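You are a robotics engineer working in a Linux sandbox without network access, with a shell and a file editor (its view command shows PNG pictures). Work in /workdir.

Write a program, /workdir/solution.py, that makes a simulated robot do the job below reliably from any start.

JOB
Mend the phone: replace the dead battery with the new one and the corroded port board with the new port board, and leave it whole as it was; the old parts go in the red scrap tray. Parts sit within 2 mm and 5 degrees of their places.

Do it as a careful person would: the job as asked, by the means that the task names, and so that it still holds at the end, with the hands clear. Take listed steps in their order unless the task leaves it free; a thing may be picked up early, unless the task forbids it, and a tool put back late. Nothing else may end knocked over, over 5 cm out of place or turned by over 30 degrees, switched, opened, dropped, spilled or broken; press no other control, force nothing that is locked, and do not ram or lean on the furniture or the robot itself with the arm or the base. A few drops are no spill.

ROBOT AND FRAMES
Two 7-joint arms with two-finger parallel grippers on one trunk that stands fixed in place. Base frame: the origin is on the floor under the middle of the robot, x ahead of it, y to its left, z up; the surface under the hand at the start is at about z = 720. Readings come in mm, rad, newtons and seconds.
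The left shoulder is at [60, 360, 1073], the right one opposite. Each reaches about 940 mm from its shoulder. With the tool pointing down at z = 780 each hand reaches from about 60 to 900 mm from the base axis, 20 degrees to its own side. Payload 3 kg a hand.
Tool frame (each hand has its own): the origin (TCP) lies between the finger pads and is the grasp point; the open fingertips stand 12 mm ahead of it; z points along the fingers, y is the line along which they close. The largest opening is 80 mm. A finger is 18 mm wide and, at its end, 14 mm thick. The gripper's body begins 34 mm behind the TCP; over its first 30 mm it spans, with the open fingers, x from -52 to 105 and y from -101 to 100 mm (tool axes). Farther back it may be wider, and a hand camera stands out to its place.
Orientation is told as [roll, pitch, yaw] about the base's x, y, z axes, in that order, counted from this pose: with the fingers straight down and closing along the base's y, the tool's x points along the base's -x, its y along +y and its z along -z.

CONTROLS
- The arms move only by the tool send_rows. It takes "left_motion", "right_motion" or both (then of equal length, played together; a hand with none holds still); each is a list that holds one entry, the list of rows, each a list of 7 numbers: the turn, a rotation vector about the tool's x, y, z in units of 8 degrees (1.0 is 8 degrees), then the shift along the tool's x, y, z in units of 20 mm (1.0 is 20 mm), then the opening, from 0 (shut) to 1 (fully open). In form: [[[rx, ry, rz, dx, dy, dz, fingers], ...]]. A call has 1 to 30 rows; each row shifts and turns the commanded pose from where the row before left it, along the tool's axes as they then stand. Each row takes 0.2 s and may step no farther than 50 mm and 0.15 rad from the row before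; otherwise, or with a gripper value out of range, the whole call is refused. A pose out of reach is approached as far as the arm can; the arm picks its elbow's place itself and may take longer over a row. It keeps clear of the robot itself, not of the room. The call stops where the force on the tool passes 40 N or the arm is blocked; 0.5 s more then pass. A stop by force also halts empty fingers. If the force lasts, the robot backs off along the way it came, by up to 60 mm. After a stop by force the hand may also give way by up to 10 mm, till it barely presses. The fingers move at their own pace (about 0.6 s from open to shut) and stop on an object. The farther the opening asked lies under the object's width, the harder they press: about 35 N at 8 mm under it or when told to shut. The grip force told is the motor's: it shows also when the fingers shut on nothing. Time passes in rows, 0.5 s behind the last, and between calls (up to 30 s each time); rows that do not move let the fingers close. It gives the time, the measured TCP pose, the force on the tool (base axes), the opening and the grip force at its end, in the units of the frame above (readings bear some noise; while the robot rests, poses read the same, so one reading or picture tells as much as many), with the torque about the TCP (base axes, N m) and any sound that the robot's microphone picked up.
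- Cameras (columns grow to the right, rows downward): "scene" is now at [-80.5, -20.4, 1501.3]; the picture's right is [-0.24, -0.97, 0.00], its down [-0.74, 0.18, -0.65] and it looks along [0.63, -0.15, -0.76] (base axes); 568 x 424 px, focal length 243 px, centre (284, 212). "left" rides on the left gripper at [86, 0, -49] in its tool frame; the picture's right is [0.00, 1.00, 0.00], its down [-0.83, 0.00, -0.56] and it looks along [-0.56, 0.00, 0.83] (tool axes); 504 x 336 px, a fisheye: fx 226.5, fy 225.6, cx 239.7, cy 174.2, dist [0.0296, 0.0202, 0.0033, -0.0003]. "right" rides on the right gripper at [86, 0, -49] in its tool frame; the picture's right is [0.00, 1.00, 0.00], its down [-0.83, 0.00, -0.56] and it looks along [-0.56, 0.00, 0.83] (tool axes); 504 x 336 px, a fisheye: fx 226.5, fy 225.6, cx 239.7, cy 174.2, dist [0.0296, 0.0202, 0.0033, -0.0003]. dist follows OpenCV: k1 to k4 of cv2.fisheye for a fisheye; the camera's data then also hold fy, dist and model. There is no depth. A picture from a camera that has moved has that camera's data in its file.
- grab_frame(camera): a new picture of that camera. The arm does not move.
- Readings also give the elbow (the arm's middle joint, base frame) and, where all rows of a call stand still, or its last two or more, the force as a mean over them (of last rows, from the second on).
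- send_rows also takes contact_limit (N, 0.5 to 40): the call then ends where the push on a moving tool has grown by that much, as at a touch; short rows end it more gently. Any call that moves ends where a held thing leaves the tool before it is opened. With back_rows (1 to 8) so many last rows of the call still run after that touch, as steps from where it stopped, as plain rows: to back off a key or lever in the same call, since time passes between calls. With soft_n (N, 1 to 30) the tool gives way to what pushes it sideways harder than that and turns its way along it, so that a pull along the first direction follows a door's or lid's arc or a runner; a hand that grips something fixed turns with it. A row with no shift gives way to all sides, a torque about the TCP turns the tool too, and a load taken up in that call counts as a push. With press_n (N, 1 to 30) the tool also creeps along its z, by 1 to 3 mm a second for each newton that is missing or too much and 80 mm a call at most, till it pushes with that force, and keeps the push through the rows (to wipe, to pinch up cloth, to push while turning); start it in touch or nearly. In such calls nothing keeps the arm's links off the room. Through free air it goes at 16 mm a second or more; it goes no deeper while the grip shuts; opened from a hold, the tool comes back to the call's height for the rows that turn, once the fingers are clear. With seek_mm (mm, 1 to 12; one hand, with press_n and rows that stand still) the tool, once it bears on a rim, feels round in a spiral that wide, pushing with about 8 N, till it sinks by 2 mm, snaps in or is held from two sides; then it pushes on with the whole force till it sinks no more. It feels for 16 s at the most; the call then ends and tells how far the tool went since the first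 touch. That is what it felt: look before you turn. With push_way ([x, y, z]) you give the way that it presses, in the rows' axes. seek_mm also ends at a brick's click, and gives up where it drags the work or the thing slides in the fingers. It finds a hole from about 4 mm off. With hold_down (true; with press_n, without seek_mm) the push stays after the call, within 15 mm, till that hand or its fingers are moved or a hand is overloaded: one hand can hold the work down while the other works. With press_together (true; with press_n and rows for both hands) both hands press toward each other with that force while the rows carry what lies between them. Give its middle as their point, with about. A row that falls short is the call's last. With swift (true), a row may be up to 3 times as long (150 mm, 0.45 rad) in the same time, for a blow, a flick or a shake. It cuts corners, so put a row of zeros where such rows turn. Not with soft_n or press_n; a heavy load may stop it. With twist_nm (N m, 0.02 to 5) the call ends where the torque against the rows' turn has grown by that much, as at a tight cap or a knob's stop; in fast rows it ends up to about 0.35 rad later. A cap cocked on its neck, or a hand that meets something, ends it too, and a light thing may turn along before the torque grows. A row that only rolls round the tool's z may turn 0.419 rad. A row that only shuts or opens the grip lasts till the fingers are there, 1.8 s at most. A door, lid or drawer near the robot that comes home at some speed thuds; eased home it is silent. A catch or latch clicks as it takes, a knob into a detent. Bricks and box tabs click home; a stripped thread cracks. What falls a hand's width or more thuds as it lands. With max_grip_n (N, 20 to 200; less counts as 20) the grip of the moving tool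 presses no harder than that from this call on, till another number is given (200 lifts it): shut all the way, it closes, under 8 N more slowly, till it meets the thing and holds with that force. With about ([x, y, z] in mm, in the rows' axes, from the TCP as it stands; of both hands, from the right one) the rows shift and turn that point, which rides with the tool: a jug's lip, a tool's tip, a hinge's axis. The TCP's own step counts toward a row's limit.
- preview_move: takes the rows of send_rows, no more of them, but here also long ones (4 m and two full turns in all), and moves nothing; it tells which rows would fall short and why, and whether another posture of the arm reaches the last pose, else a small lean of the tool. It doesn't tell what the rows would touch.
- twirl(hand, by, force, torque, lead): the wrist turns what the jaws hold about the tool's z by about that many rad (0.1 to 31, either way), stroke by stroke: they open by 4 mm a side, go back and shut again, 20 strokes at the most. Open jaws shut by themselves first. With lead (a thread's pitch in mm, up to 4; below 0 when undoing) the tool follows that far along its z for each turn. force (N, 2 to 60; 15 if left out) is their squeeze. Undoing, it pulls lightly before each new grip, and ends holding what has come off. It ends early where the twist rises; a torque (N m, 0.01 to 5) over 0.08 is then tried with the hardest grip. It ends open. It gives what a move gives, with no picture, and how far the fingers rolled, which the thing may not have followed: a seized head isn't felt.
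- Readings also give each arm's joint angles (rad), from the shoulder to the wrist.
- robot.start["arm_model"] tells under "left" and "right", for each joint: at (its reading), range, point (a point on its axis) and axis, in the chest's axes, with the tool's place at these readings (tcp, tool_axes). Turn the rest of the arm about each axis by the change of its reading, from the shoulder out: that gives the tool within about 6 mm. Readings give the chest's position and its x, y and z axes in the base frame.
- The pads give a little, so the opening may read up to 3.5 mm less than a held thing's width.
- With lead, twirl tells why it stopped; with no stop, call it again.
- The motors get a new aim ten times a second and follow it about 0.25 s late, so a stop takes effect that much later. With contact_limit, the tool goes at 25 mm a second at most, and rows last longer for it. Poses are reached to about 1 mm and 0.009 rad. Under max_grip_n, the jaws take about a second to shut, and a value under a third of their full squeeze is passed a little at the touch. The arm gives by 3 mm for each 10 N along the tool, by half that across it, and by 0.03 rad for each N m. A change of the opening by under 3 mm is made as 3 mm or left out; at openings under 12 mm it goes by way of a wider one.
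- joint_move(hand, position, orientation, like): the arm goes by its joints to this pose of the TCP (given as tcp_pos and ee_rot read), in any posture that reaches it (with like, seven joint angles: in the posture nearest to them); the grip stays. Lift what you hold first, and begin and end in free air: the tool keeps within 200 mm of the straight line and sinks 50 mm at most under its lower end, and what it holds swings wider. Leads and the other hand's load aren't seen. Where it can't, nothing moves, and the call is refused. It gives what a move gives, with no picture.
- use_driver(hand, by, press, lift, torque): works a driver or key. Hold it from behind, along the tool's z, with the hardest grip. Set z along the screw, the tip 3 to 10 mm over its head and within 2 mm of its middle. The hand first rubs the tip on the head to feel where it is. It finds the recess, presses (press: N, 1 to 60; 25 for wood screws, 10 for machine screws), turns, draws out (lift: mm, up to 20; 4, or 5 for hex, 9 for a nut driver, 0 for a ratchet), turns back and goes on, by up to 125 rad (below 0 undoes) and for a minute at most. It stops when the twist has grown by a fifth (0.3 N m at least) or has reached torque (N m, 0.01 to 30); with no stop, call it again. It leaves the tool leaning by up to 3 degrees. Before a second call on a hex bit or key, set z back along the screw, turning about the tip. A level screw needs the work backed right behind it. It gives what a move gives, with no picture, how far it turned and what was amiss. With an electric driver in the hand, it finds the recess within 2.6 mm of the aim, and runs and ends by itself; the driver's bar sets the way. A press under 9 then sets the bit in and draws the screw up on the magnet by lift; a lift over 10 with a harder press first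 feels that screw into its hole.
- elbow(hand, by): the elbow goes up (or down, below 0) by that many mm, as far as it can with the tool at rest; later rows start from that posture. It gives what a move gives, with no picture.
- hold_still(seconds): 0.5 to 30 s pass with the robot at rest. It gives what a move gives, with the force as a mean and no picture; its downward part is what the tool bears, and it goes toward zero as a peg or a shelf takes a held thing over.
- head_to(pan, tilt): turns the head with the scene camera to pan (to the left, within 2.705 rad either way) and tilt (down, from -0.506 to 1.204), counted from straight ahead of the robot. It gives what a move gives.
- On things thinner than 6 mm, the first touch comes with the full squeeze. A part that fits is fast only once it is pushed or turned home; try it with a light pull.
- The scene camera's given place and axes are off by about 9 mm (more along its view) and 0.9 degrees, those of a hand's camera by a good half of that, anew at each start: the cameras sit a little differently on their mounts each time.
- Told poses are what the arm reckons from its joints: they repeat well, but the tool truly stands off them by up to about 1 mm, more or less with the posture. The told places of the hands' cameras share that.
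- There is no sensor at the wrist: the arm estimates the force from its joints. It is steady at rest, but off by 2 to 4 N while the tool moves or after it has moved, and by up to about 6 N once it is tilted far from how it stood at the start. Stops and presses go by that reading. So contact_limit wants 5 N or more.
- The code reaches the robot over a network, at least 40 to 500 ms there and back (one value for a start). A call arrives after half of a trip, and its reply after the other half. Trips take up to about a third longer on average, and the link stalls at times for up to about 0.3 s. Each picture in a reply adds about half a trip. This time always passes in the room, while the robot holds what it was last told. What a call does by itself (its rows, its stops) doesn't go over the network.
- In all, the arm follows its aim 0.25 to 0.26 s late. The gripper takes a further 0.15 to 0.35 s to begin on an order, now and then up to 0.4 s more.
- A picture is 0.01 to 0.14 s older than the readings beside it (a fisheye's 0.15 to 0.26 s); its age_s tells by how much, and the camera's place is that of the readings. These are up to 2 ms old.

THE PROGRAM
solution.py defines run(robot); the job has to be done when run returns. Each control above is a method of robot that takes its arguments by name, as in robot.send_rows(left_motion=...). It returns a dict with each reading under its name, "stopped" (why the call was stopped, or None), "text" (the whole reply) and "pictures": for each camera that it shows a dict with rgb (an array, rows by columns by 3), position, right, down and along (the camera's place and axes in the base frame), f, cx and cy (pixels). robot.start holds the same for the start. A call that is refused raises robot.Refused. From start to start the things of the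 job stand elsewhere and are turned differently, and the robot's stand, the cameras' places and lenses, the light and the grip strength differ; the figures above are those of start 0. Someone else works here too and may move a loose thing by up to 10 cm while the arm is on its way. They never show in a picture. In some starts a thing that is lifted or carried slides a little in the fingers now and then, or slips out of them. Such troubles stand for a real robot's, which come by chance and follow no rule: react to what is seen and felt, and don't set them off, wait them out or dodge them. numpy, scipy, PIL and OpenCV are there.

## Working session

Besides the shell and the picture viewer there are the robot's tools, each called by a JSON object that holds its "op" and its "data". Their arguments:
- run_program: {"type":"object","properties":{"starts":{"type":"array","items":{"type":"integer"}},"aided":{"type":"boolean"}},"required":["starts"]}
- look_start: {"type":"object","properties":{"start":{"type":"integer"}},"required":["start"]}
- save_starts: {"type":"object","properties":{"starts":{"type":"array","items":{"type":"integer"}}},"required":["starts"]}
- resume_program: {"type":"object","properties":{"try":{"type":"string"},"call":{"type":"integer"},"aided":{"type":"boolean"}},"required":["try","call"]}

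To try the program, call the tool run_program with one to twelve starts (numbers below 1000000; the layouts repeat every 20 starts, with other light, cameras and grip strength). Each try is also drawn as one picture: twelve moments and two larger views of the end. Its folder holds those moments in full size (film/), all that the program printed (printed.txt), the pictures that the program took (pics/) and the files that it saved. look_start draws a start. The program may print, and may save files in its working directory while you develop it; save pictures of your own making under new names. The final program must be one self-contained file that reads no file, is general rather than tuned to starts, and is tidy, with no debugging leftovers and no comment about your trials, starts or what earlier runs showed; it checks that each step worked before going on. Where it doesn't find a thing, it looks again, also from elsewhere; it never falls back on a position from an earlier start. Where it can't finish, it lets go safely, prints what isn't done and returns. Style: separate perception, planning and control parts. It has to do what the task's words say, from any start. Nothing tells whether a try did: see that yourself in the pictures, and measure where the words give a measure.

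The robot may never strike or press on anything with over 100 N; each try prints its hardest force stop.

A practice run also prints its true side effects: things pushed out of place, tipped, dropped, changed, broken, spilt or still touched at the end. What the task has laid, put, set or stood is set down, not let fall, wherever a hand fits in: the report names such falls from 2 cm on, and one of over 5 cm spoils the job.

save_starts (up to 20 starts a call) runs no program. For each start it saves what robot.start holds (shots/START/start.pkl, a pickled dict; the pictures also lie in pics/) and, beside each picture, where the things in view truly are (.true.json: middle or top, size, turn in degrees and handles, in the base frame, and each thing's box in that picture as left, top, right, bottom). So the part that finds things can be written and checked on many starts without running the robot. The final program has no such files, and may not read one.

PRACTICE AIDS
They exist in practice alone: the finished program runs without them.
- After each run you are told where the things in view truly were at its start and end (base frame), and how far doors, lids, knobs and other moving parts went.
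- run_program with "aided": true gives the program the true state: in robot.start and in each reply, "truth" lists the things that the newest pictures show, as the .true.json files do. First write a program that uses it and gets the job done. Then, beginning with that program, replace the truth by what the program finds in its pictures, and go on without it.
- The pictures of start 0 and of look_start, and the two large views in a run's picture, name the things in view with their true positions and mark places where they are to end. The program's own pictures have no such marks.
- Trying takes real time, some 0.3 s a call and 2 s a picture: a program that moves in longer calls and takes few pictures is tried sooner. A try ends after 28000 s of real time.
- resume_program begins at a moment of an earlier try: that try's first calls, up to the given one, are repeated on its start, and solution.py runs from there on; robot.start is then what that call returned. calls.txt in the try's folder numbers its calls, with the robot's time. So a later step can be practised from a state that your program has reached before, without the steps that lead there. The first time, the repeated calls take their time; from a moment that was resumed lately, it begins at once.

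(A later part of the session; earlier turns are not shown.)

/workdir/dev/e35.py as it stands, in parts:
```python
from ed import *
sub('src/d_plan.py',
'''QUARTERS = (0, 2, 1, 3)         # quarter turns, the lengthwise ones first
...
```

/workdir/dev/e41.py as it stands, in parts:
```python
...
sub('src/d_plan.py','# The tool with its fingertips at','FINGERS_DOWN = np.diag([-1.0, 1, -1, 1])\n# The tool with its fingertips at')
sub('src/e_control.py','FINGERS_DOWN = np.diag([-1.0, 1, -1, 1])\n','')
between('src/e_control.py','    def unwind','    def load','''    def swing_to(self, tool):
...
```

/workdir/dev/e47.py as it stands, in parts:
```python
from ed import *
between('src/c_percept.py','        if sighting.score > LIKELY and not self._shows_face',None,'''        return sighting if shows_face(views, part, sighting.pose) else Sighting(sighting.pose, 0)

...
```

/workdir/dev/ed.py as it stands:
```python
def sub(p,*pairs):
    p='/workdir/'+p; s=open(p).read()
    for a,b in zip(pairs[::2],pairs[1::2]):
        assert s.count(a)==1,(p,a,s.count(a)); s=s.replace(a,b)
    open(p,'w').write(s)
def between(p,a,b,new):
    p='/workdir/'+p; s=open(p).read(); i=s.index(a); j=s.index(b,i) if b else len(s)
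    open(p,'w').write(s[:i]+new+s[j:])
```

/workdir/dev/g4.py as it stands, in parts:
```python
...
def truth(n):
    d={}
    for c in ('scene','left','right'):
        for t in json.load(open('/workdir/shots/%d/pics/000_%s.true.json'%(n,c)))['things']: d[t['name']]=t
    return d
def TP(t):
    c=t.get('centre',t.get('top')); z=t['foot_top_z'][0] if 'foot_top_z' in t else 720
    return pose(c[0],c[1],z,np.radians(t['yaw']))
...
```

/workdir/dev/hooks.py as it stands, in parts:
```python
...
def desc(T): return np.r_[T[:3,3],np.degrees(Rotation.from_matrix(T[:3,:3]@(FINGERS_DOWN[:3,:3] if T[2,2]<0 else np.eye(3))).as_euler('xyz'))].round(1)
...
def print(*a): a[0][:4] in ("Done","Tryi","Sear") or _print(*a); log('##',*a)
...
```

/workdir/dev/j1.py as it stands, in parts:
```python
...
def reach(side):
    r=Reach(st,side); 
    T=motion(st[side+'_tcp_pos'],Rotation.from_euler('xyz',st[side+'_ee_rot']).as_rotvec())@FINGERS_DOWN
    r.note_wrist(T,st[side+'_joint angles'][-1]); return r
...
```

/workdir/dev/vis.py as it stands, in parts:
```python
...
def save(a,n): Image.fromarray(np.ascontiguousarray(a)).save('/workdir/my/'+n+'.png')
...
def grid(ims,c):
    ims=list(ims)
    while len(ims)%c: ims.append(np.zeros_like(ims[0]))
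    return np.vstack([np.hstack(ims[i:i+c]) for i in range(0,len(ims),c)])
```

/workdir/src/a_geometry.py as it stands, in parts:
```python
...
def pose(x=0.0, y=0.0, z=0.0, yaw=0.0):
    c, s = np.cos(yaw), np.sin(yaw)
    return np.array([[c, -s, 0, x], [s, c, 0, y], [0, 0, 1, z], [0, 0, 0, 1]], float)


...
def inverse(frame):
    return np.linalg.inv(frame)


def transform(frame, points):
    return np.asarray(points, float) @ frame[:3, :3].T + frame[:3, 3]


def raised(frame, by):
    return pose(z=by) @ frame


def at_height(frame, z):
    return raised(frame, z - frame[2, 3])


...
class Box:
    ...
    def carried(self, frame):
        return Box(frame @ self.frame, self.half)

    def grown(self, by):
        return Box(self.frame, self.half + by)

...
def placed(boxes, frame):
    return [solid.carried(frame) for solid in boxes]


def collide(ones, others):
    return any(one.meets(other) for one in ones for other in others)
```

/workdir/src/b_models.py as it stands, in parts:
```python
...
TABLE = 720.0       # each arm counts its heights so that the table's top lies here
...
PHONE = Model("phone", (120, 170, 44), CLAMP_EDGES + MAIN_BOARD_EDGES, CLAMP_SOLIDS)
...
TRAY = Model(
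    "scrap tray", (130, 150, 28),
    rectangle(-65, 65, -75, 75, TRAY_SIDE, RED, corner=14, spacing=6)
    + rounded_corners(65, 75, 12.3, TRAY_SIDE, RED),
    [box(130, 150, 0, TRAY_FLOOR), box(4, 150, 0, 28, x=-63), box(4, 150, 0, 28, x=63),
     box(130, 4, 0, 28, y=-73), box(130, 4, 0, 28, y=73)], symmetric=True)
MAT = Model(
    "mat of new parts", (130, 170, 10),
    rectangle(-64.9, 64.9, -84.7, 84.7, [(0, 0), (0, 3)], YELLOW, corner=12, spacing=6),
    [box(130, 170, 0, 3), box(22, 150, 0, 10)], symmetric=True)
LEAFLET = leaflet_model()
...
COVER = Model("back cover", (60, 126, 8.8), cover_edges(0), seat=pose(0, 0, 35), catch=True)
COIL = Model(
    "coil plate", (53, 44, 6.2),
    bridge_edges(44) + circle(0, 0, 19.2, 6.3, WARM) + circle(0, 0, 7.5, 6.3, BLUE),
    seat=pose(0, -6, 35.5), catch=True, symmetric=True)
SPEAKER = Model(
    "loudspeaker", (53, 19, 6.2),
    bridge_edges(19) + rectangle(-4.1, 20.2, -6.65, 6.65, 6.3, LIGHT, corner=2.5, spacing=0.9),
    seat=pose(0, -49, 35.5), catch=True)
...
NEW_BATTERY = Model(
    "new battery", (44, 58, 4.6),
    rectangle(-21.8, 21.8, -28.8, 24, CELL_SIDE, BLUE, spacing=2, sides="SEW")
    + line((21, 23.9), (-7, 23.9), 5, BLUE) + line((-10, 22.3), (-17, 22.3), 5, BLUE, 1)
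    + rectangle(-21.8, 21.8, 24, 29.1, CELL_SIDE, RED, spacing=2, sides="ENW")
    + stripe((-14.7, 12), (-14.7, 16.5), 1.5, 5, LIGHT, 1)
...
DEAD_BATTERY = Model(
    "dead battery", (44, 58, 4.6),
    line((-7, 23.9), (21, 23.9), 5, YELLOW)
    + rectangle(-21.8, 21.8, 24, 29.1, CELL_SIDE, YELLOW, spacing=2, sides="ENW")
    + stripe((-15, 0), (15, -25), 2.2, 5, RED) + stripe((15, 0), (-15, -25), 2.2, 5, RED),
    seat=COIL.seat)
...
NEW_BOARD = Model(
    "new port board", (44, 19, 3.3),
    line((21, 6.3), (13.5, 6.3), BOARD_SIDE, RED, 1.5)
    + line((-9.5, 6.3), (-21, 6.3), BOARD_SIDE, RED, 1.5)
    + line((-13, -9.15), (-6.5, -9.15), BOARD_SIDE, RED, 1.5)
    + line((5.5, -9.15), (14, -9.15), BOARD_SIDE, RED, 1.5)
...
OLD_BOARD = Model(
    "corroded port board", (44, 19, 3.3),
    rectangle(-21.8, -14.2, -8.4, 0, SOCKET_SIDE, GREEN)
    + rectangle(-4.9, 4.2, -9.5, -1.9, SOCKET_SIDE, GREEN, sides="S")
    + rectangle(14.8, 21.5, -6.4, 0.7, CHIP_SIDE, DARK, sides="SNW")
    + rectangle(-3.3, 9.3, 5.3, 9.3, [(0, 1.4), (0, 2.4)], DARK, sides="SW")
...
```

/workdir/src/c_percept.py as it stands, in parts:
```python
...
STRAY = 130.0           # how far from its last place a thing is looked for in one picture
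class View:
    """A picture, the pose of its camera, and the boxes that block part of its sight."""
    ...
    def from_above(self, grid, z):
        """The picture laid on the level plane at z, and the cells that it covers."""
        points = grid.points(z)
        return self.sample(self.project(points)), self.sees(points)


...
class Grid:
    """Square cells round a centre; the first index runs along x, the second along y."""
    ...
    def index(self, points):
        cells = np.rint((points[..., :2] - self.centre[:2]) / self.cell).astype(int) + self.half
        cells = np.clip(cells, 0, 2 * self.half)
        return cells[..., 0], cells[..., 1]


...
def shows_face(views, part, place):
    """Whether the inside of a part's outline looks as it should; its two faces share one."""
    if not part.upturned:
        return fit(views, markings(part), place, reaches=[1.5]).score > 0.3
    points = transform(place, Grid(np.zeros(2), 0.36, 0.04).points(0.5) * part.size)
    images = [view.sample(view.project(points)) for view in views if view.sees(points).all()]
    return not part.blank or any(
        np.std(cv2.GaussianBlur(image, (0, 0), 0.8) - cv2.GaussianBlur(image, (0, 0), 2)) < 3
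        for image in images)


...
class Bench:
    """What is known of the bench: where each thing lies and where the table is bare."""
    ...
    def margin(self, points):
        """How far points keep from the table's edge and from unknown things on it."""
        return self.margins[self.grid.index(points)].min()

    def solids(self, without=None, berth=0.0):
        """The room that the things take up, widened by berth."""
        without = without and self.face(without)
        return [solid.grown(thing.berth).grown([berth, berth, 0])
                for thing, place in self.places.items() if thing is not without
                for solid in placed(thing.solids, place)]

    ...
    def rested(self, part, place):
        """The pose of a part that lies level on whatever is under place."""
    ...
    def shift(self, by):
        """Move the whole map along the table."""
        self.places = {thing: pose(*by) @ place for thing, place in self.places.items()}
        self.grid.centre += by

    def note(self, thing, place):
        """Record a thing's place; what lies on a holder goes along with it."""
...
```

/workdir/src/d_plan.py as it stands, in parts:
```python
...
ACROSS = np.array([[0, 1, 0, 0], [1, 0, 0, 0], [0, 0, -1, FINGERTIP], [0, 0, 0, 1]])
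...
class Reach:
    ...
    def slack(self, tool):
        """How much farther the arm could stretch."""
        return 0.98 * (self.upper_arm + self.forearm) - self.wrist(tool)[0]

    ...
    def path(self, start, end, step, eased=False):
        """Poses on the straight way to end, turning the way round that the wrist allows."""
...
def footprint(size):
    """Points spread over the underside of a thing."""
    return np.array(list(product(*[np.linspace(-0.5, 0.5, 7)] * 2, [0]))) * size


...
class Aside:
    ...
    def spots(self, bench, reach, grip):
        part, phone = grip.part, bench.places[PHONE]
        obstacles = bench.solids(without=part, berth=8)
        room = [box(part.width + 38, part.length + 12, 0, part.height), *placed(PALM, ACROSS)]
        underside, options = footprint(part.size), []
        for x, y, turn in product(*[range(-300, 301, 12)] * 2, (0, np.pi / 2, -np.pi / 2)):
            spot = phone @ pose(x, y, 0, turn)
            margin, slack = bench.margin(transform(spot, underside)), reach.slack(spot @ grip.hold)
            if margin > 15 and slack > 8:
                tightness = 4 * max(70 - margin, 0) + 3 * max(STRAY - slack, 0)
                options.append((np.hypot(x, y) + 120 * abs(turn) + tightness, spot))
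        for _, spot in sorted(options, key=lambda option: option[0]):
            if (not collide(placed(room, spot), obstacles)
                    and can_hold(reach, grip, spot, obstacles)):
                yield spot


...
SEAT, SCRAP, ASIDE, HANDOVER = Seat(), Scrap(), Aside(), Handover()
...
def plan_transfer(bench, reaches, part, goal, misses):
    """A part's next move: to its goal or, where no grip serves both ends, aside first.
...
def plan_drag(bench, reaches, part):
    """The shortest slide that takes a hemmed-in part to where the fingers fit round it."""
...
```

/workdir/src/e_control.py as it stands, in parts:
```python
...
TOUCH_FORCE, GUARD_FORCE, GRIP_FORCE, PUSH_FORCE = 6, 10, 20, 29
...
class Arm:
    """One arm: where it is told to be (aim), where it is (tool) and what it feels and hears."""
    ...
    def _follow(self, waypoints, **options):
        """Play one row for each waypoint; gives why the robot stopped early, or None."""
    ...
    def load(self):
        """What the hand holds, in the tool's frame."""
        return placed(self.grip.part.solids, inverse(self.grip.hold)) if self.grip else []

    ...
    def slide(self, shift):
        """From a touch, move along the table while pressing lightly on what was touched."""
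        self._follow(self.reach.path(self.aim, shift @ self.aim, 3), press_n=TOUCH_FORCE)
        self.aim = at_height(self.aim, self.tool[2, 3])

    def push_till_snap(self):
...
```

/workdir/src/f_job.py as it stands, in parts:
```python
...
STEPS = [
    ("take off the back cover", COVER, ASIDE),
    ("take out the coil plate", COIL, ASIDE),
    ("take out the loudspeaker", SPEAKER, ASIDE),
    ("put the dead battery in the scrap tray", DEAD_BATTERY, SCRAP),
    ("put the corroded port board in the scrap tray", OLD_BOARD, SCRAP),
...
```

```bash
cd /workdir/dev; cat > mc0.py <<'E'
from g4 import *
import sys,time
ALL={m.name:m for m in (PHONE,TRAY,MAT,LEAFLET,COVER,COIL,SPEAKER,DEAD_BATTERY,OLD_BOARD,NEW_BATTERY,NEW_BOARD)}
def bench(n):
    import os
    f='/workdir/dev/cache_b%d.pkl'%n; st=load('/workdir/shots/%d/start.pkl'%n)
    if not os.path.exists(f):
        d=truth(n); b=Bench(View(st['pictures']['scene']))
        PH=at_height(TP(d['back cover']),720); b.shift((PH-b.places[PHONE])[:2,3]); b.note(PHONE,PH)
        b.places[TRAY]=TP(d['red scrap tray']); b.places[NEW_BATTERY]=TP(d['new battery']); b.places[NEW_BOARD]=TP(d['new port board'])
        pickle.dump(({k.name:v for k,v in b.places.items()},b.grid.centre,b.margins),open(f,'wb'))
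    p,c,m=pickle.load(open(f,'rb')); b=Bench.__new__(Bench); b.places={ALL[k]:v for k,v in p.items()}; b.grid=Grid(c,420,4); b.margins=m
    class R: start=st
    rs=[Arm(R,'right').reach,Arm(R,'left').reach]
    return b,rs
if __name__=='__main__':
  for n in range(int(sys.argv[1]),20,2):
    try: b,rs=bench(n)
    except Failed as e: print(n,e); continue
    r0=rs[0]; PH=b.places[PHONE]; o='%d %s'%(n,LEAFLET in b.places); t=time.time()
    if n==7: rs=rs[::-1]
    for w,p,g in STEPS[:10]:
        pl=plan_transfer(b,rs,p,g,[])
        if not pl: o+=' FAIL '+p.name; continue
        r,grip,stage,sp=vars(pl).values()
        if r is rs[1]: rs=rs[::-1]
        b.note(p,b.rested(p,sp)); h=desc(grip.hold@inverse(ACROSS))
        o+=' |%s%s%s%s'%('R' if r is r0 else 'L','' if stage is g else '!',h[[1,2,3,5]].round().astype(int) if abs(h[[1,3,5]]).max()>1 or h[2]>2 else '', desc(inverse(PH)@sp)[[0,1,4,5]].round().astype(int) if stage is not SEAT else '')
    print(' '.join(o.split()),'%.0fs'%(time.time()-t),flush=True)
E
python3 mc0.py 0 > o0.txt 2>&1 & python3 mc0.py 1 > o1.txt 2>&1; wait; cat o0.txt o1.txt | sort -n
```

```text
0 True |R[ 0 168 0 0] |R[120 -36 0 0] |R[120 -84 0 0] |R[-195 157 0 0] |R[-195 109 0 0] |R |R |R |R |R 2s
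1 True |R[-120 -36 0 0] |R[120 -12 0 0] |R[ 0 120 0 0] |R[-195 93 0 0] |R[-195 157 0 0] |R |R |R |R |R 2s
2 True |R[ 48 156 0 90] |R[120 -84 0 0] |R[168 156 0 0] |R[-195 93 0 0] |R[-235 109 0 90] |R |R |R |R |R 2s
3 True |R[120 -72 0 0] |R[ 0 132 0 0] |R[204 -24 0 0] |R[-195 93 0 0] |R[-195 149 0 0] |R |R[-13 1 0 0] |R |R |R 2s
4 True |R[120 0 0 0] |R[ 0 132 0 0] |R[120 -96 0 0] |R[-195 93 0 0] |R[-195 157 0 0] |R |R[-13 1 0 0] |R |R |R 1s
5 True |R[120 -12 0 0] |R[ 0 132 0 0] |R[ 0 180 0 0] |R[-171 109 2 90] |R[-195 157 17 -1] |R |R |R |R |R 2s
6 True |R[ 24 168 0 0] |R[-60 132 0 0] |R[108 120 0 0] |R[-195 93 0 0] |R[-195 157 0 0] |R |R |R |R |R 2s
7 True |L[-120 -36 0 0] |L[-204 -24 0 0] |L[-204 -72 0 0] |L[-195 93 0 0] |L[-235 109 0 90] |R |R |L |L |L 2s
8 True |R[120 -60 0 0] |R[ 0 132 0 0] |R[204 0 0 0] |R[-195 157 0 0] |R[-195 109 0 0] |R |R |R |R |R 1s
9 True |R[ 72 168 0 0] |R[120 -36 0 0] |R[-12 132 0 0] |R[-195 93 0 0] |R[-235 109 0 90] |R |R |R |R |R 2s
10 True |R[144 -84 0 90] |R[-120 12 0 0] |R[ 0 120 0 0] |R[-171 141 0 90] |R[-195 93 8 0] |R |R |R |R |R 2s
11 True |R[-120 -36 0 0] |R[120 -84 0 0] |R[ 0 120 0 0] |R[-195 93 0 0] |R[-195 157 0 180] |R |R |R |R |R 1s
12 True |R[-24 168 0 0] |R[120 -24 0 0] |R[120 -72 0 0] |R[-195 93 0 0] |R[-195 157 0 0] |R |R |R |R |R 2s
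13 True |R[ 0 168 0 0] |R[120 -48 0 0] |R[120 -96 0 0] |R[-195 93 0 0] |R[-195 157 0 0] |R |R |R |R |R 1s
14 True |R[-120 -36 0 0] |R[-24 132 0 0] |R[ 84 120 0 0] |R[-195 149 0 0] |R[-155 109 0 90] |R |R |R |R |R 2s
15 True |R[120 -84 0 0] |R[ 0 132 0 0] |R[204 -48 0 0] |R[-195 93 0 0] |R[-195 157 0 0] |R |R |R |R |R 1s
16 True |R[120 -36 0 0] |R[ 0 132 0 0] |R[-120 24 0 0] |R[-195 93 0 0] |R[-195 157 0 0] |R |R |R |R |R 2s
17 True |R[-48 168 0 0] |R[ 36 132 0 0] |R[120 -96 0 0] |R[-195 93 0 0] |R[-195 157 0 0] |R |R |R |R |R 1s
18 True |R[120 -36 0 0] |R[ 0 132 0 0] |R[ 84 120 0 0] |R[-195 93 0 0] |R[-195 149 0 0] |R |R |R |R |R 1s
19 True |R[-120 -36 0 0] |R[ 0 132 0 0] |R[ 84 120 0 0] |R[-195 93 0 0] |R[-195 149 0 0] |R |R |R |R |R 1s
```

```bash
cd /workdir/dev; cat > mc1.py <<'E'
from mc0 import *
import collections
rng=np.random.default_rng(int(sys.argv[1])); N=int(sys.argv[2])
for n in range(int(sys.argv[1]),20,2):
    b,rs=bench(n)
    if n==7: rs=rs[::-1]
    for w,p,g in STEPS[:7]:
        pl=plan_transfer(b,rs,p,g,[]); b.note(p,b.rested(p,pl.spot))
    base=dict(b.places); cnt=collections.Counter(); t=time.time(); fails=[]
    for k in range(N):
        b.places=dict(base); mover=(COVER,COIL,SPEAKER)[k%3]
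        for _ in range(500):
            a=rng.uniform(0,6.3); d=rng.uniform(50,100); new=pose(d*np.cos(a),d*np.sin(a))@b.places[mover]@pose(yaw=rng.uniform(-.45,.45))
            others=[x.grown([5,5,0]) for th,p in b.places.items() if th is not mover for x in placed(th.solids,p)]
            if not collide(placed(mover.solids,raised(new,.5)),others) and b.margin(transform(new,footprint(mover.size)))>0: break
        else: continue
        b.note(mover,new); res='ok'
        for w,p,g in STEPS[7:10]:
            for _ in range(4):
                try: pl=plan_transfer(b,rs,p,g,[]) or plan_drag(b,rs,p)
                except Failed: res='FAIL'; fails.append((p.name[:5],mover.name[:5],desc(inverse(b.places[LEAFLET])@new)[[0,1,5]].round(),desc(inverse(b.places[PHONE])@new)[[0,1]].round(),round(rs[0].slack(new@ACROSS)))); break
                if isinstance(pl,Drag): b.note(p,pl.shift@b.places[p]); res='drag' if pl.start[2,2]<-.999 else 'leandrag'
                else:
                    b.note(p,b.rested(p,pl.spot))
                    if pl.goal is g: break
                    if res=='ok': res='regrip'
            else: res='LOOP'
            if res=='FAIL': break
        cnt[res]+=1
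    print(n,dict(cnt),fails,'%.0fs'%(time.time()-t),flush=True)
E
python3 mc1.py 0 30 > o0.txt 2>&1 & python3 mc1.py 1 30 > o1.txt 2>&1; wait; cat o0.txt o1.txt | sort -n
```

```text
0 {'ok': 25, 'regrip': 5} [] 9s
1 {'ok': 21, 'regrip': 9} [] 17s
2 {'FAIL': 3, 'ok': 17, 'regrip': 7, 'drag': 3} [('back ', 'back ', array([ 15., -53.,  69.]), array([ 78., 217.]), 329), ('back ', 'back ', array([ -9., -56.,  70.]), array([ 56., 210.]), 306), ('back ', 'back ', array([-15., -33.,  89.]), array([ 45., 230.]), 301)] 49s
3 {'ok': 12, 'regrip': 9, 'FAIL': 1} [('coil ', 'coil ', array([ 14., -30.,  10.]), array([-47., 215.]), 213)] 24s
4 {'ok': 21, 'regrip': 9} [] 14s
5 {'ok': 13, 'regrip': 15, 'leandrag': 1, 'FAIL': 1} [('louds', 'louds', array([100., -24., -12.]), array([  2., 263.]), 173)] 39s
6 {'ok': 17, 'regrip': 13} [] 26s
7 {'ok': 24, 'regrip': 6} [] 13s
8 {'ok': 21, 'regrip': 7, 'drag': 2} [] 35s
9 {'ok': 24, 'regrip': 5, 'drag': 1} [] 17s
10 {'ok': 12, 'regrip': 16, 'drag': 2} [] 42s
11 {'ok': 22, 'FAIL': 1, 'regrip': 5, 'drag': 2} [('louds', 'louds', array([-94., -32.,   0.]), array([-38., 199.]), 227)] 37s
12 {'ok': 23, 'regrip': 6, 'drag': 1} [] 15s
13 {'ok': 24, 'regrip': 6} [] 9s
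14 {'ok': 12, 'regrip': 11, 'leandrag': 5, 'FAIL': 2} [('coil ', 'coil ', array([-14., -38.,  29.]), array([ 21., 197.]), 226), ('coil ', 'coil ', array([-109.,  -35.,  -15.]), array([-73., 207.]), 140)] 59s
15 {'regrip': 5, 'ok': 15} [] 13s
16 {'ok': 25, 'regrip': 5} [] 8s
17 {'regrip': 12, 'ok': 16, 'drag': 2} [] 25s
18 {'ok': 25, 'regrip': 5} [] 11s
19 {'ok': 21, 'regrip': 9} [] 24s
```

```bash
cd /workdir/dev; cat > e36.py <<'E'
from ed import *
sub('src/d_plan.py',
'''                tightness = 4 * max(70 - margin, 0) + 3 * max(STRAY - slack, 0)
''','''                # The table's edge, the end of the arm's reach and the back of the bench are tight.
                tightness = 4 * max(70 - margin, 0) + 3 * max(STRAY - slack, 0) + max(y, 0)
''')
sub('src/e_control.py',
'''        self._follow(self.reach.path(self.aim, shift @ self.aim, 3), press_n=TOUCH_FORCE)
''','''        self._follow(self.reach.path(self.aim, shift @ self.aim, 3),
                     press_n=TOUCH_FORCE, push_way=(-self.aim[2, :3]).tolist())
''')
E
python3 e36.py; python3 mc0.py 0 > o0.txt 2>&1 & python3 mc0.py 1 > o1.txt 2>&1; wait; cat o0.txt o1.txt | sort -n | cut -c1-150;  python3 mc1.py 0 30 > o0.txt 2>&1 & python3 mc1.py 1 30 > o1.txt 2>&1; wait; cat o0.txt o1.txt | sort -n
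```

```text
0 True |R[120 -72 0 0] |R[204 -36 0 0] |R[ 0 120 0 0] |R[-195 157 0 0] |R[-195 109 0 0] |R |R |R |R |R 2s
1 True |R[-120 -36 0 0] |R[120 -12 0 0] |R[120 -60 0 0] |R[-195 93 0 0] |R[-195 157 0 0] |R |R |R |R |R 2s
2 True |R[-120 -36 0 0] |R[120 -84 0 0] |R[ 0 120 0 0] |R[-195 93 0 0] |R[-235 109 0 90] |R |R |R |R |R 2s
3 True |R[120 -72 0 0] |R[204 -36 0 0] |R[204 -84 0 0] |R[-195 93 0 0] |R[-195 149 0 0] |R |R[-13 1 0 0] |R |R |R 1s
4 True |R[120 0 0 0] |R[-120 12 0 0] |R[120 -96 0 0] |R[-195 93 0 0] |R[-195 157 0 0] |R |R[-13 1 0 0] |R |R |R 2s
5 True |R[120 -12 0 0] |R[204 0 0 0] |R[ 0 120 0 0] |R[-171 109 2 90] |R[-195 157 17 -1] |R |R |R |R |R 3s
6 True |R[ 24 168 0 0] |R[-60 132 0 0] |R[ 120 -108 0 0] |R[-195 93 0 0] |R[-195 157 0 0] |R |R |R |R |R 2s
7 True |L[-120 -36 0 0] |L[-204 -24 0 0] |L[-204 -72 0 0] |L[-195 93 0 0] |L[-235 109 0 90] |R |R |L |L |L 2s
8 True |R[120 -60 0 0] |R[204 -12 0 0] |R[204 -60 0 0] |R[-195 157 0 0] |R[-195 109 0 0] |R |R |R |R |R 2s
9 True |R[144 -60 0 90] |R[ 0 132 0 0] |R[ 48 -120 0 0] |R[-195 93 0 0] |R[-235 109 0 90] |R |R |R |R |R 2s
10 True |R[144 -84 0 90] |R[-120 0 0 0] |R[ 0 120 0 0] |R[-171 141 0 90] |R[-195 93 8 0] |R |R |R |R |R 3s
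11 True |R[-120 -36 0 0] |R[120 -84 0 0] |R[204 -84 0 0] |R[-195 93 0 0] |R[-195 157 0 180] |R |R |R |R |R 2s
12 True |R[120 -60 0 0] |R[204 -24 0 0] |R[ 0 120 0 0] |R[-195 93 0 0] |R[-195 157 0 0] |R |R |R |R |R 2s
13 True |R[ 0 168 0 0] |R[120 -48 0 0] |R[120 -96 0 0] |R[-195 93 0 0] |R[-195 157 0 0] |R |R |R |R |R 2s
14 True |R[-120 -36 0 0] |R[-24 132 0 0] |R[ 120 -108 0 0] |R[-195 149 0 0] |R[-155 109 0 90] |R |R |R |R |R 3s
15 True |R[120 -84 0 0] |R[204 -60 0 0] |R[ 0 120 0 0] |R[-195 93 0 0] |R[-195 157 0 0] |R |R |R |R |R 2s
16 True |R[120 -36 0 0] |R[-120 0 0 0] |R[ 0 -120 0 0] |R[-195 93 0 0] |R[-195 157 0 0] |R |R |R |R |R 2s
17 True |R[-120 -36 0 0] |R[ 0 132 0 0] |R[120 -96 0 0] |R[-195 93 0 0] |R[-195 157 0 0] |R |R |R |R |R 2s
18 True |R[120 -36 0 0] |R[204 -12 0 0] |R[204 -60 0 0] |R[-195 93 0 0] |R[-195 149 0 0] |R |R |R |R |R 2s
19 True |R[-120 -36 0 0] |R[120 -96 0 0] |R[ 12 -120 0 0] |R[-195 93 0 0] |R[-195 149 0 0] |R |R |R |R |R 2s
0 {'ok': 19, 'regrip': 7, 'drag': 3} [] 26s
1 {'ok': 26, 'regrip': 4} [] 6s
2 {'regrip': 2, 'ok': 27, 'leandrag': 1} [] 17s
3 {'ok': 19, 'regrip': 1} [] 4s
4 {'ok': 24, 'regrip': 6} [] 9s
5 {'ok': 22, 'regrip': 8} [] 12s
6 {'ok': 22, 'regrip': 8} [] 18s
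7 {'ok': 27, 'regrip': 3} [] 8s
8 {'ok': 19, 'regrip': 3} [] 6s
9 {'ok': 24, 'regrip': 6} [] 18s
10 {'ok': 13, 'regrip': 16, 'leandrag': 1} [] 41s
11 {'ok': 30} [] 1s
12 {'ok': 19, 'regrip': 1} [] 5s
13 {'ok': 24, 'regrip': 6} [] 10s
14 {'regrip': 10, 'ok': 18, 'leandrag': 1, 'drag': 1} [] 28s
15 {'regrip': 5, 'ok': 15} [] 15s
16 {'ok': 29, 'regrip': 1} [] 2s
17 {'ok': 28, 'regrip': 2} [] 6s
18 {'regrip': 4, 'ok': 26} [] 11s
19 {'ok': 30} [] 1s
```

```bash
cd /workdir/dev; cat > mc2.py <<'E'
from mc0 import *
ims=[]
def outline(im,grid,b,col,s=2):
    q=transform(b.frame,np.array([[-1,-1,1],[1,-1,1],[1,1,1],[-1,1,1]])*b.half); i,j=grid.index(q)
    cv2.polylines(im,[np.c_[j,i].astype(np.int32)*s],True,col,2)
for n in range(20):
    b,rs=bench(n); v=View(load('/workdir/shots/%d/start.pkl'%n)['pictures']['scene'])
    im,_=v.from_above(b.grid,TABLE); im=np.clip(im,0,255); im[(b.margins>15)]=im[(b.margins>15)]*[.7,1,.7]; im=big(im.astype(np.uint8),2)
    if n==7: rs=rs[::-1]
    ms=[]
    for w,p,g in STEPS[:3]:
        pl=plan_transfer(b,rs,p,g,[]); b.note(p,b.rested(p,pl.spot)); outline(im,b.grid,p.solids[0].carried(pl.spot),(255,0,255)); ms.append(round(b.margin(transform(pl.spot,footprint(p.size)))))
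    a=np.ascontiguousarray(im[::-1,::-1][40:-20,40:-40]); cv2.putText(a,'%d %s'%(n,ms),(6,20),0,.6,(255,255,0),2); ims.append(a)
save(grid(ims,5),'a')
E
python3 mc2.py
```

```text
(no output)
```

View /workdir/my/a.png

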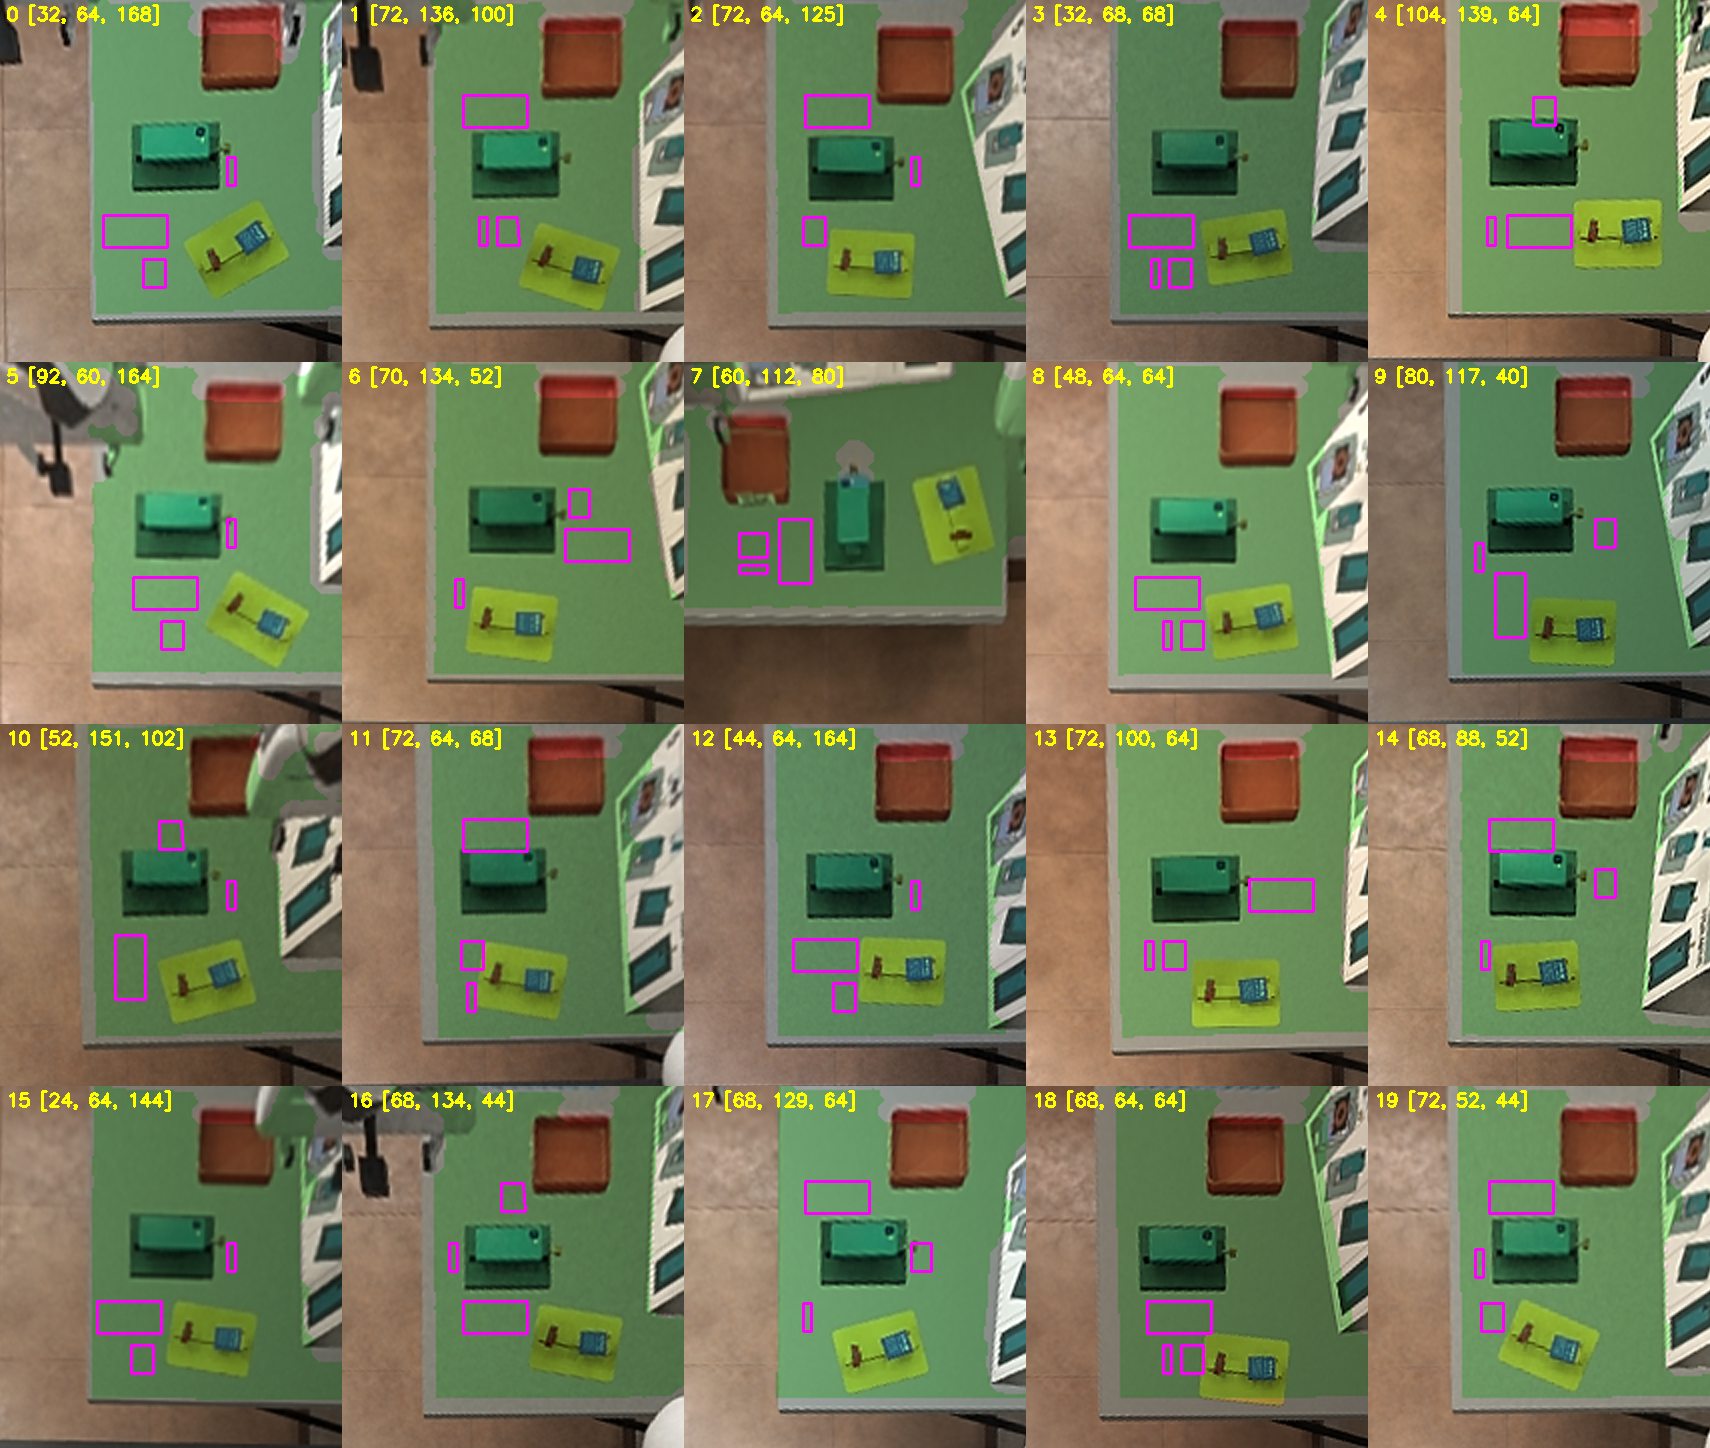

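```bash
cd /workdir/dev; cat > e37.py <<'E'
from ed import *
sub('src/d_plan.py',' + max(y, 0)\n',' + max(y, 0) / 2\n')
sub('src/c_percept.py','reaches=[1.5]).score > 0.3','reaches=[1.5]).score > 0.4')
E
python3 e37.py; python3 mc2.py;  python3 mc1.py 0 45 > o0.txt 2>&1 & python3 mc1.py 1 45 > o1.txt 2>&1; wait; cat o0.txt o1.txt | sort -n
```

```text
0 {'ok': 36, 'regrip': 9} [] 15s
1 {'ok': 41, 'regrip': 4} [] 5s
2 {'ok': 38, 'regrip': 6, 'drag': 1} [] 35s
3 {'ok': 17, 'regrip': 12, 'FAIL': 2} [('coil ', 'coil ', array([ 10., -34.,  16.]), array([-52., 211.]), 208), ('coil ', 'coil ', array([ 14., -30.,  10.]), array([-47., 215.]), 213)] 40s
4 {'ok': 30, 'regrip': 15} [] 27s
5 {'ok': 31, 'regrip': 14} [] 21s
6 {'ok': 28, 'regrip': 15, 'drag': 2} [] 50s
7 {'regrip': 6, 'ok': 39} [] 14s
8 {'ok': 34, 'regrip': 10, 'drag': 1} [] 36s
9 {'ok': 38, 'regrip': 7} [] 12s
10 {'ok': 18, 'regrip': 19, 'FAIL': 5, 'leandrag': 2, 'LOOP': 1} [('louds', 'louds', array([ 53., -21.,  -6.]), array([-10., 213.]), 165), ('louds', 'louds', array([ 95., -21.,  24.]), array([ 32., 211.]), 206), ('louds', 'louds', array([ 94., -17.,  18.]), array([ 31., 215.]), 205), ('louds', 'louds', array([ 39., -18.,  16.]), array([-24., 215.]), 152), ('louds', 'louds', array([ 32., -24., -20.]), array([-30., 209.]), 146)] 106s
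11 {'ok': 35, 'FAIL': 3, 'regrip': 6, 'drag': 1} [('louds', 'louds', array([-63., -26.,   6.]), array([ -7., 206.]), 258), ('louds', 'louds', array([-64., -23.,  13.]), array([ -9., 209.]), 256), ('louds', 'louds', array([-27., -31.,  16.]), array([ 28., 203.]), 290)] 64s
12 {'ok': 39, 'regrip': 6} [] 14s
13 {'regrip': 13, 'ok': 32} [] 20s
14 {'ok': 11, 'regrip': 29, 'leandrag': 4, 'drag': 1} [] 82s
15 {'ok': 25, 'regrip': 5} [] 18s
16 {'ok': 34, 'regrip': 11} [] 14s
17 {'ok': 42, 'regrip': 3} [] 8s
18 {'ok': 40, 'regrip': 5} [] 9s
19 {'ok': 37, 'regrip': 7, 'drag': 1} [] 33s
```

View /workdir/my/a.png

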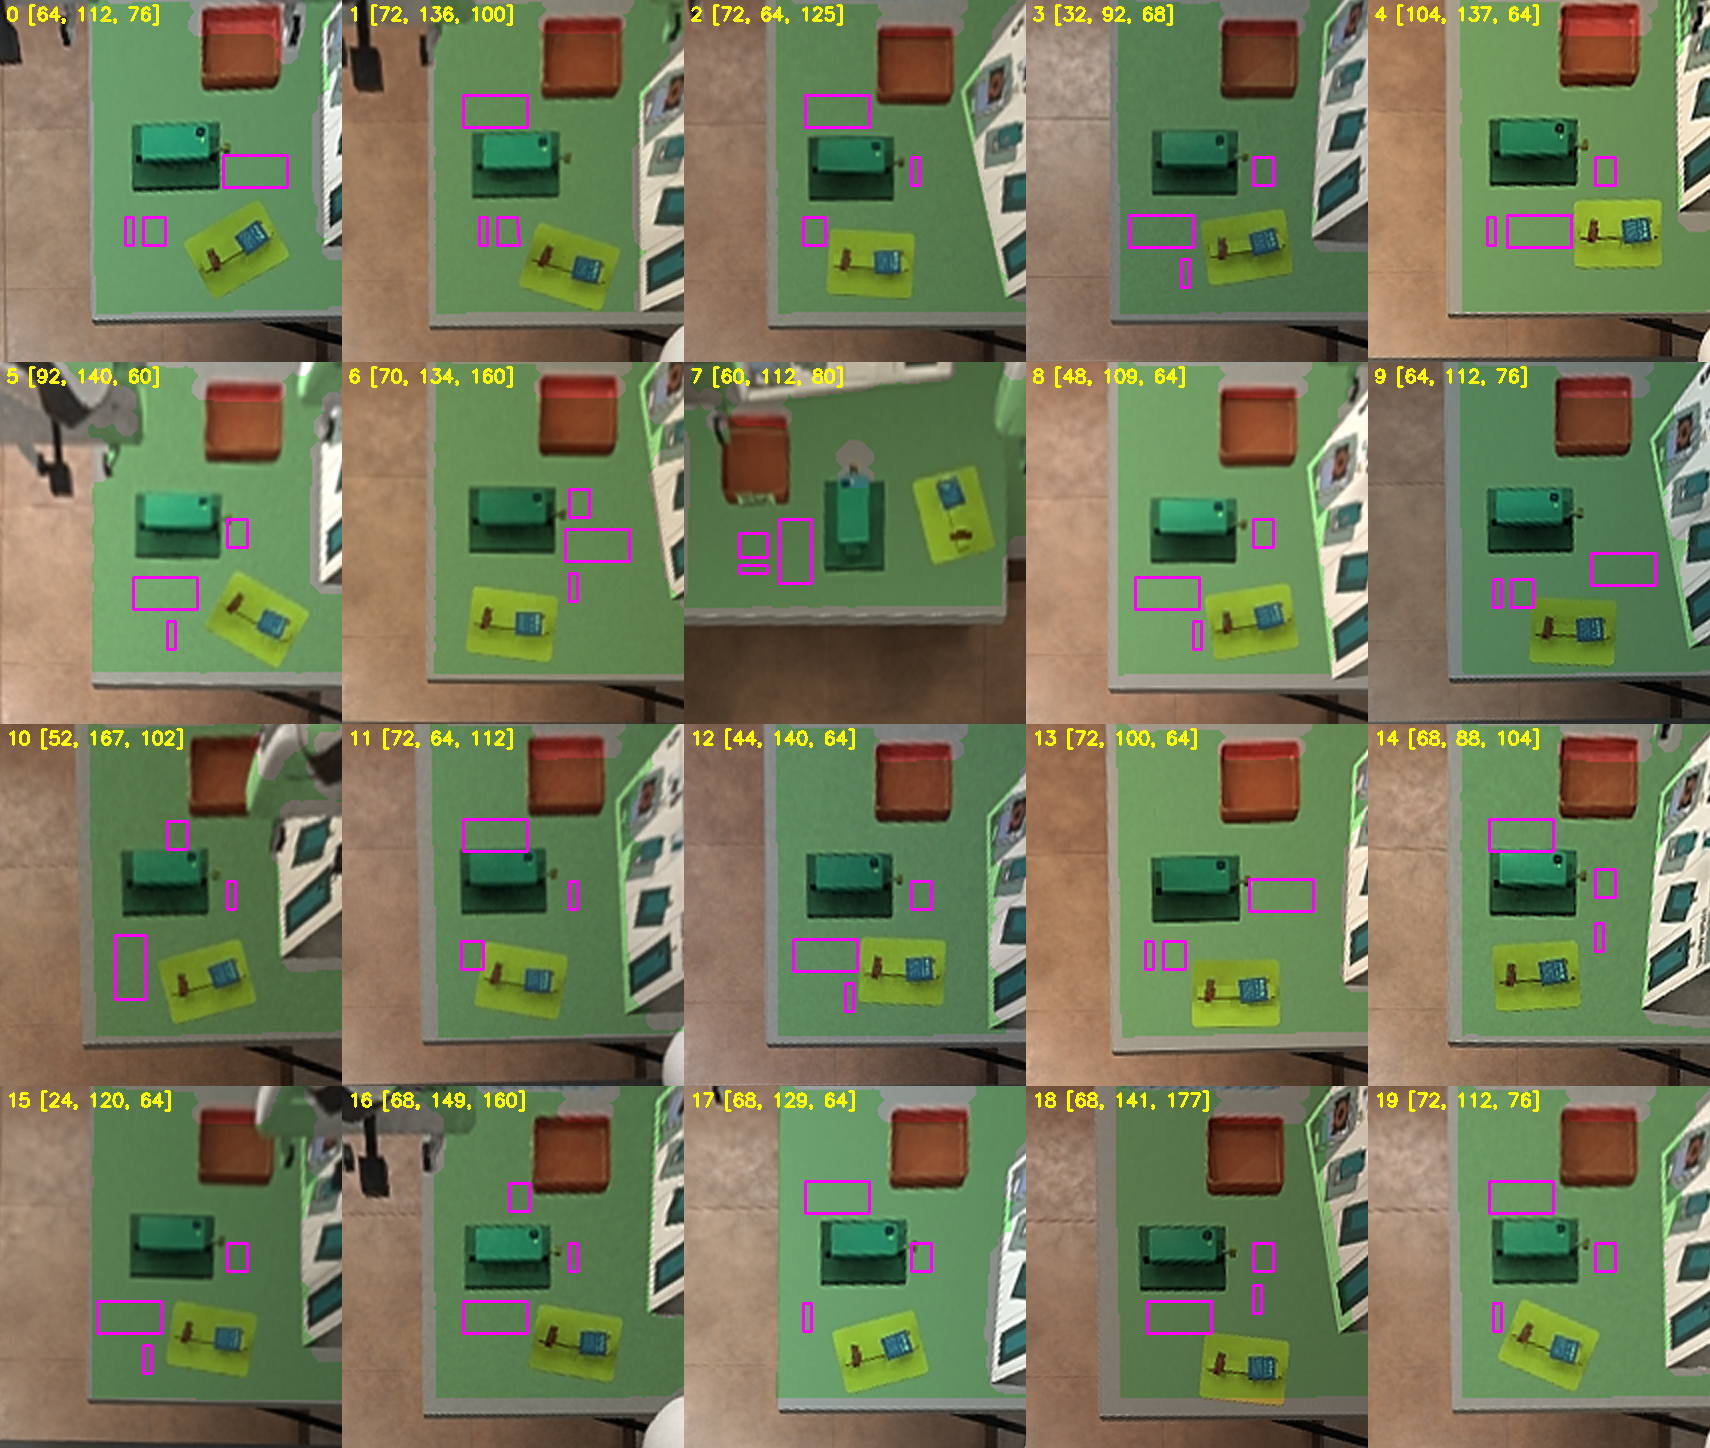

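```bash
cd /workdir/dev; cat > e38.py <<'E'
from ed import *
between('src/d_plan.py','''            margin, slack = bench.margin(transform(spot, underside))''','''                options.append((np.hypot(x, y)''',
'''            points = transform(spot, underside)
            margin, slack = bench.margin(points), reach.slack(spot @ grip.hold)
            if margin > 15 and slack > 8:
                tightness = (4 * max(70 - margin, 0) + 3 * max(STRAY - slack, 0)
                             + 4 * max(STRAY - bench.before_leaflet(points), 0))
''')
sub('src/c_percept.py','''    def solids(self, without''','''    def before_leaflet(self, points):
        """How far points keep in front of the leaflet's foot, where the hand has little room."""
        if LEAFLET not in self.places:
            return np.inf
        return -transform(inverse(self.places[LEAFLET]), points)[:, 1].max()

    def solids(self, without''')
E
python3 e38.py; python3 mc2.py;  python3 mc1.py 0 45 > o0.txt 2>&1 & python3 mc1.py 1 45 > o1.txt 2>&1; wait; cat o0.txt o1.txt | sort -n
```

```text
0 {'ok': 33, 'regrip': 8, 'drag': 3} [] 35s
1 {'ok': 41, 'regrip': 4} [] 7s
2 {'ok': 38, 'regrip': 5, 'drag': 1, 'leandrag': 1} [] 29s
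3 {'ok': 20, 'regrip': 10} [] 36s
4 {'ok': 36, 'regrip': 9} [] 19s
5 {'ok': 38, 'regrip': 7} [] 14s
6 {'ok': 39, 'regrip': 6} [] 15s
7 {'ok': 39, 'regrip': 6} [] 13s
8 {'ok': 28, 'regrip': 12, 'FAIL': 1} [('louds', 'louds', array([-117.,  -29.,   19.]), array([-28., 211.]), 183)] 51s
9 {'ok': 42, 'regrip': 3} [] 15s
10 {'ok': 16, 'leandrag': 3, 'regrip': 21, 'FAIL': 2, 'LOOP': 1, 'drag': 2} [('louds', 'louds', array([ 36., -27.,  24.]), array([-27., 207.]), 149), ('louds', 'louds', array([ 81., -24.,  -1.]), array([ 18., 209.]), 192)] 87s
11 {'ok': 45} [] 2s
12 {'ok': 41, 'regrip': 4} [] 12s
13 {'ok': 24, 'drag': 3, 'regrip': 6} [] 27s
14 {'regrip': 12, 'ok': 28, 'leandrag': 5} [] 57s
15 {'ok': 21, 'regrip': 9} [] 30s
16 {'ok': 36, 'regrip': 9} [] 16s
17 {'ok': 31, 'regrip': 14} [] 32s
18 {'ok': 38, 'regrip': 7} [] 18s
19 {'ok': 37, 'regrip': 8} [] 20s
```

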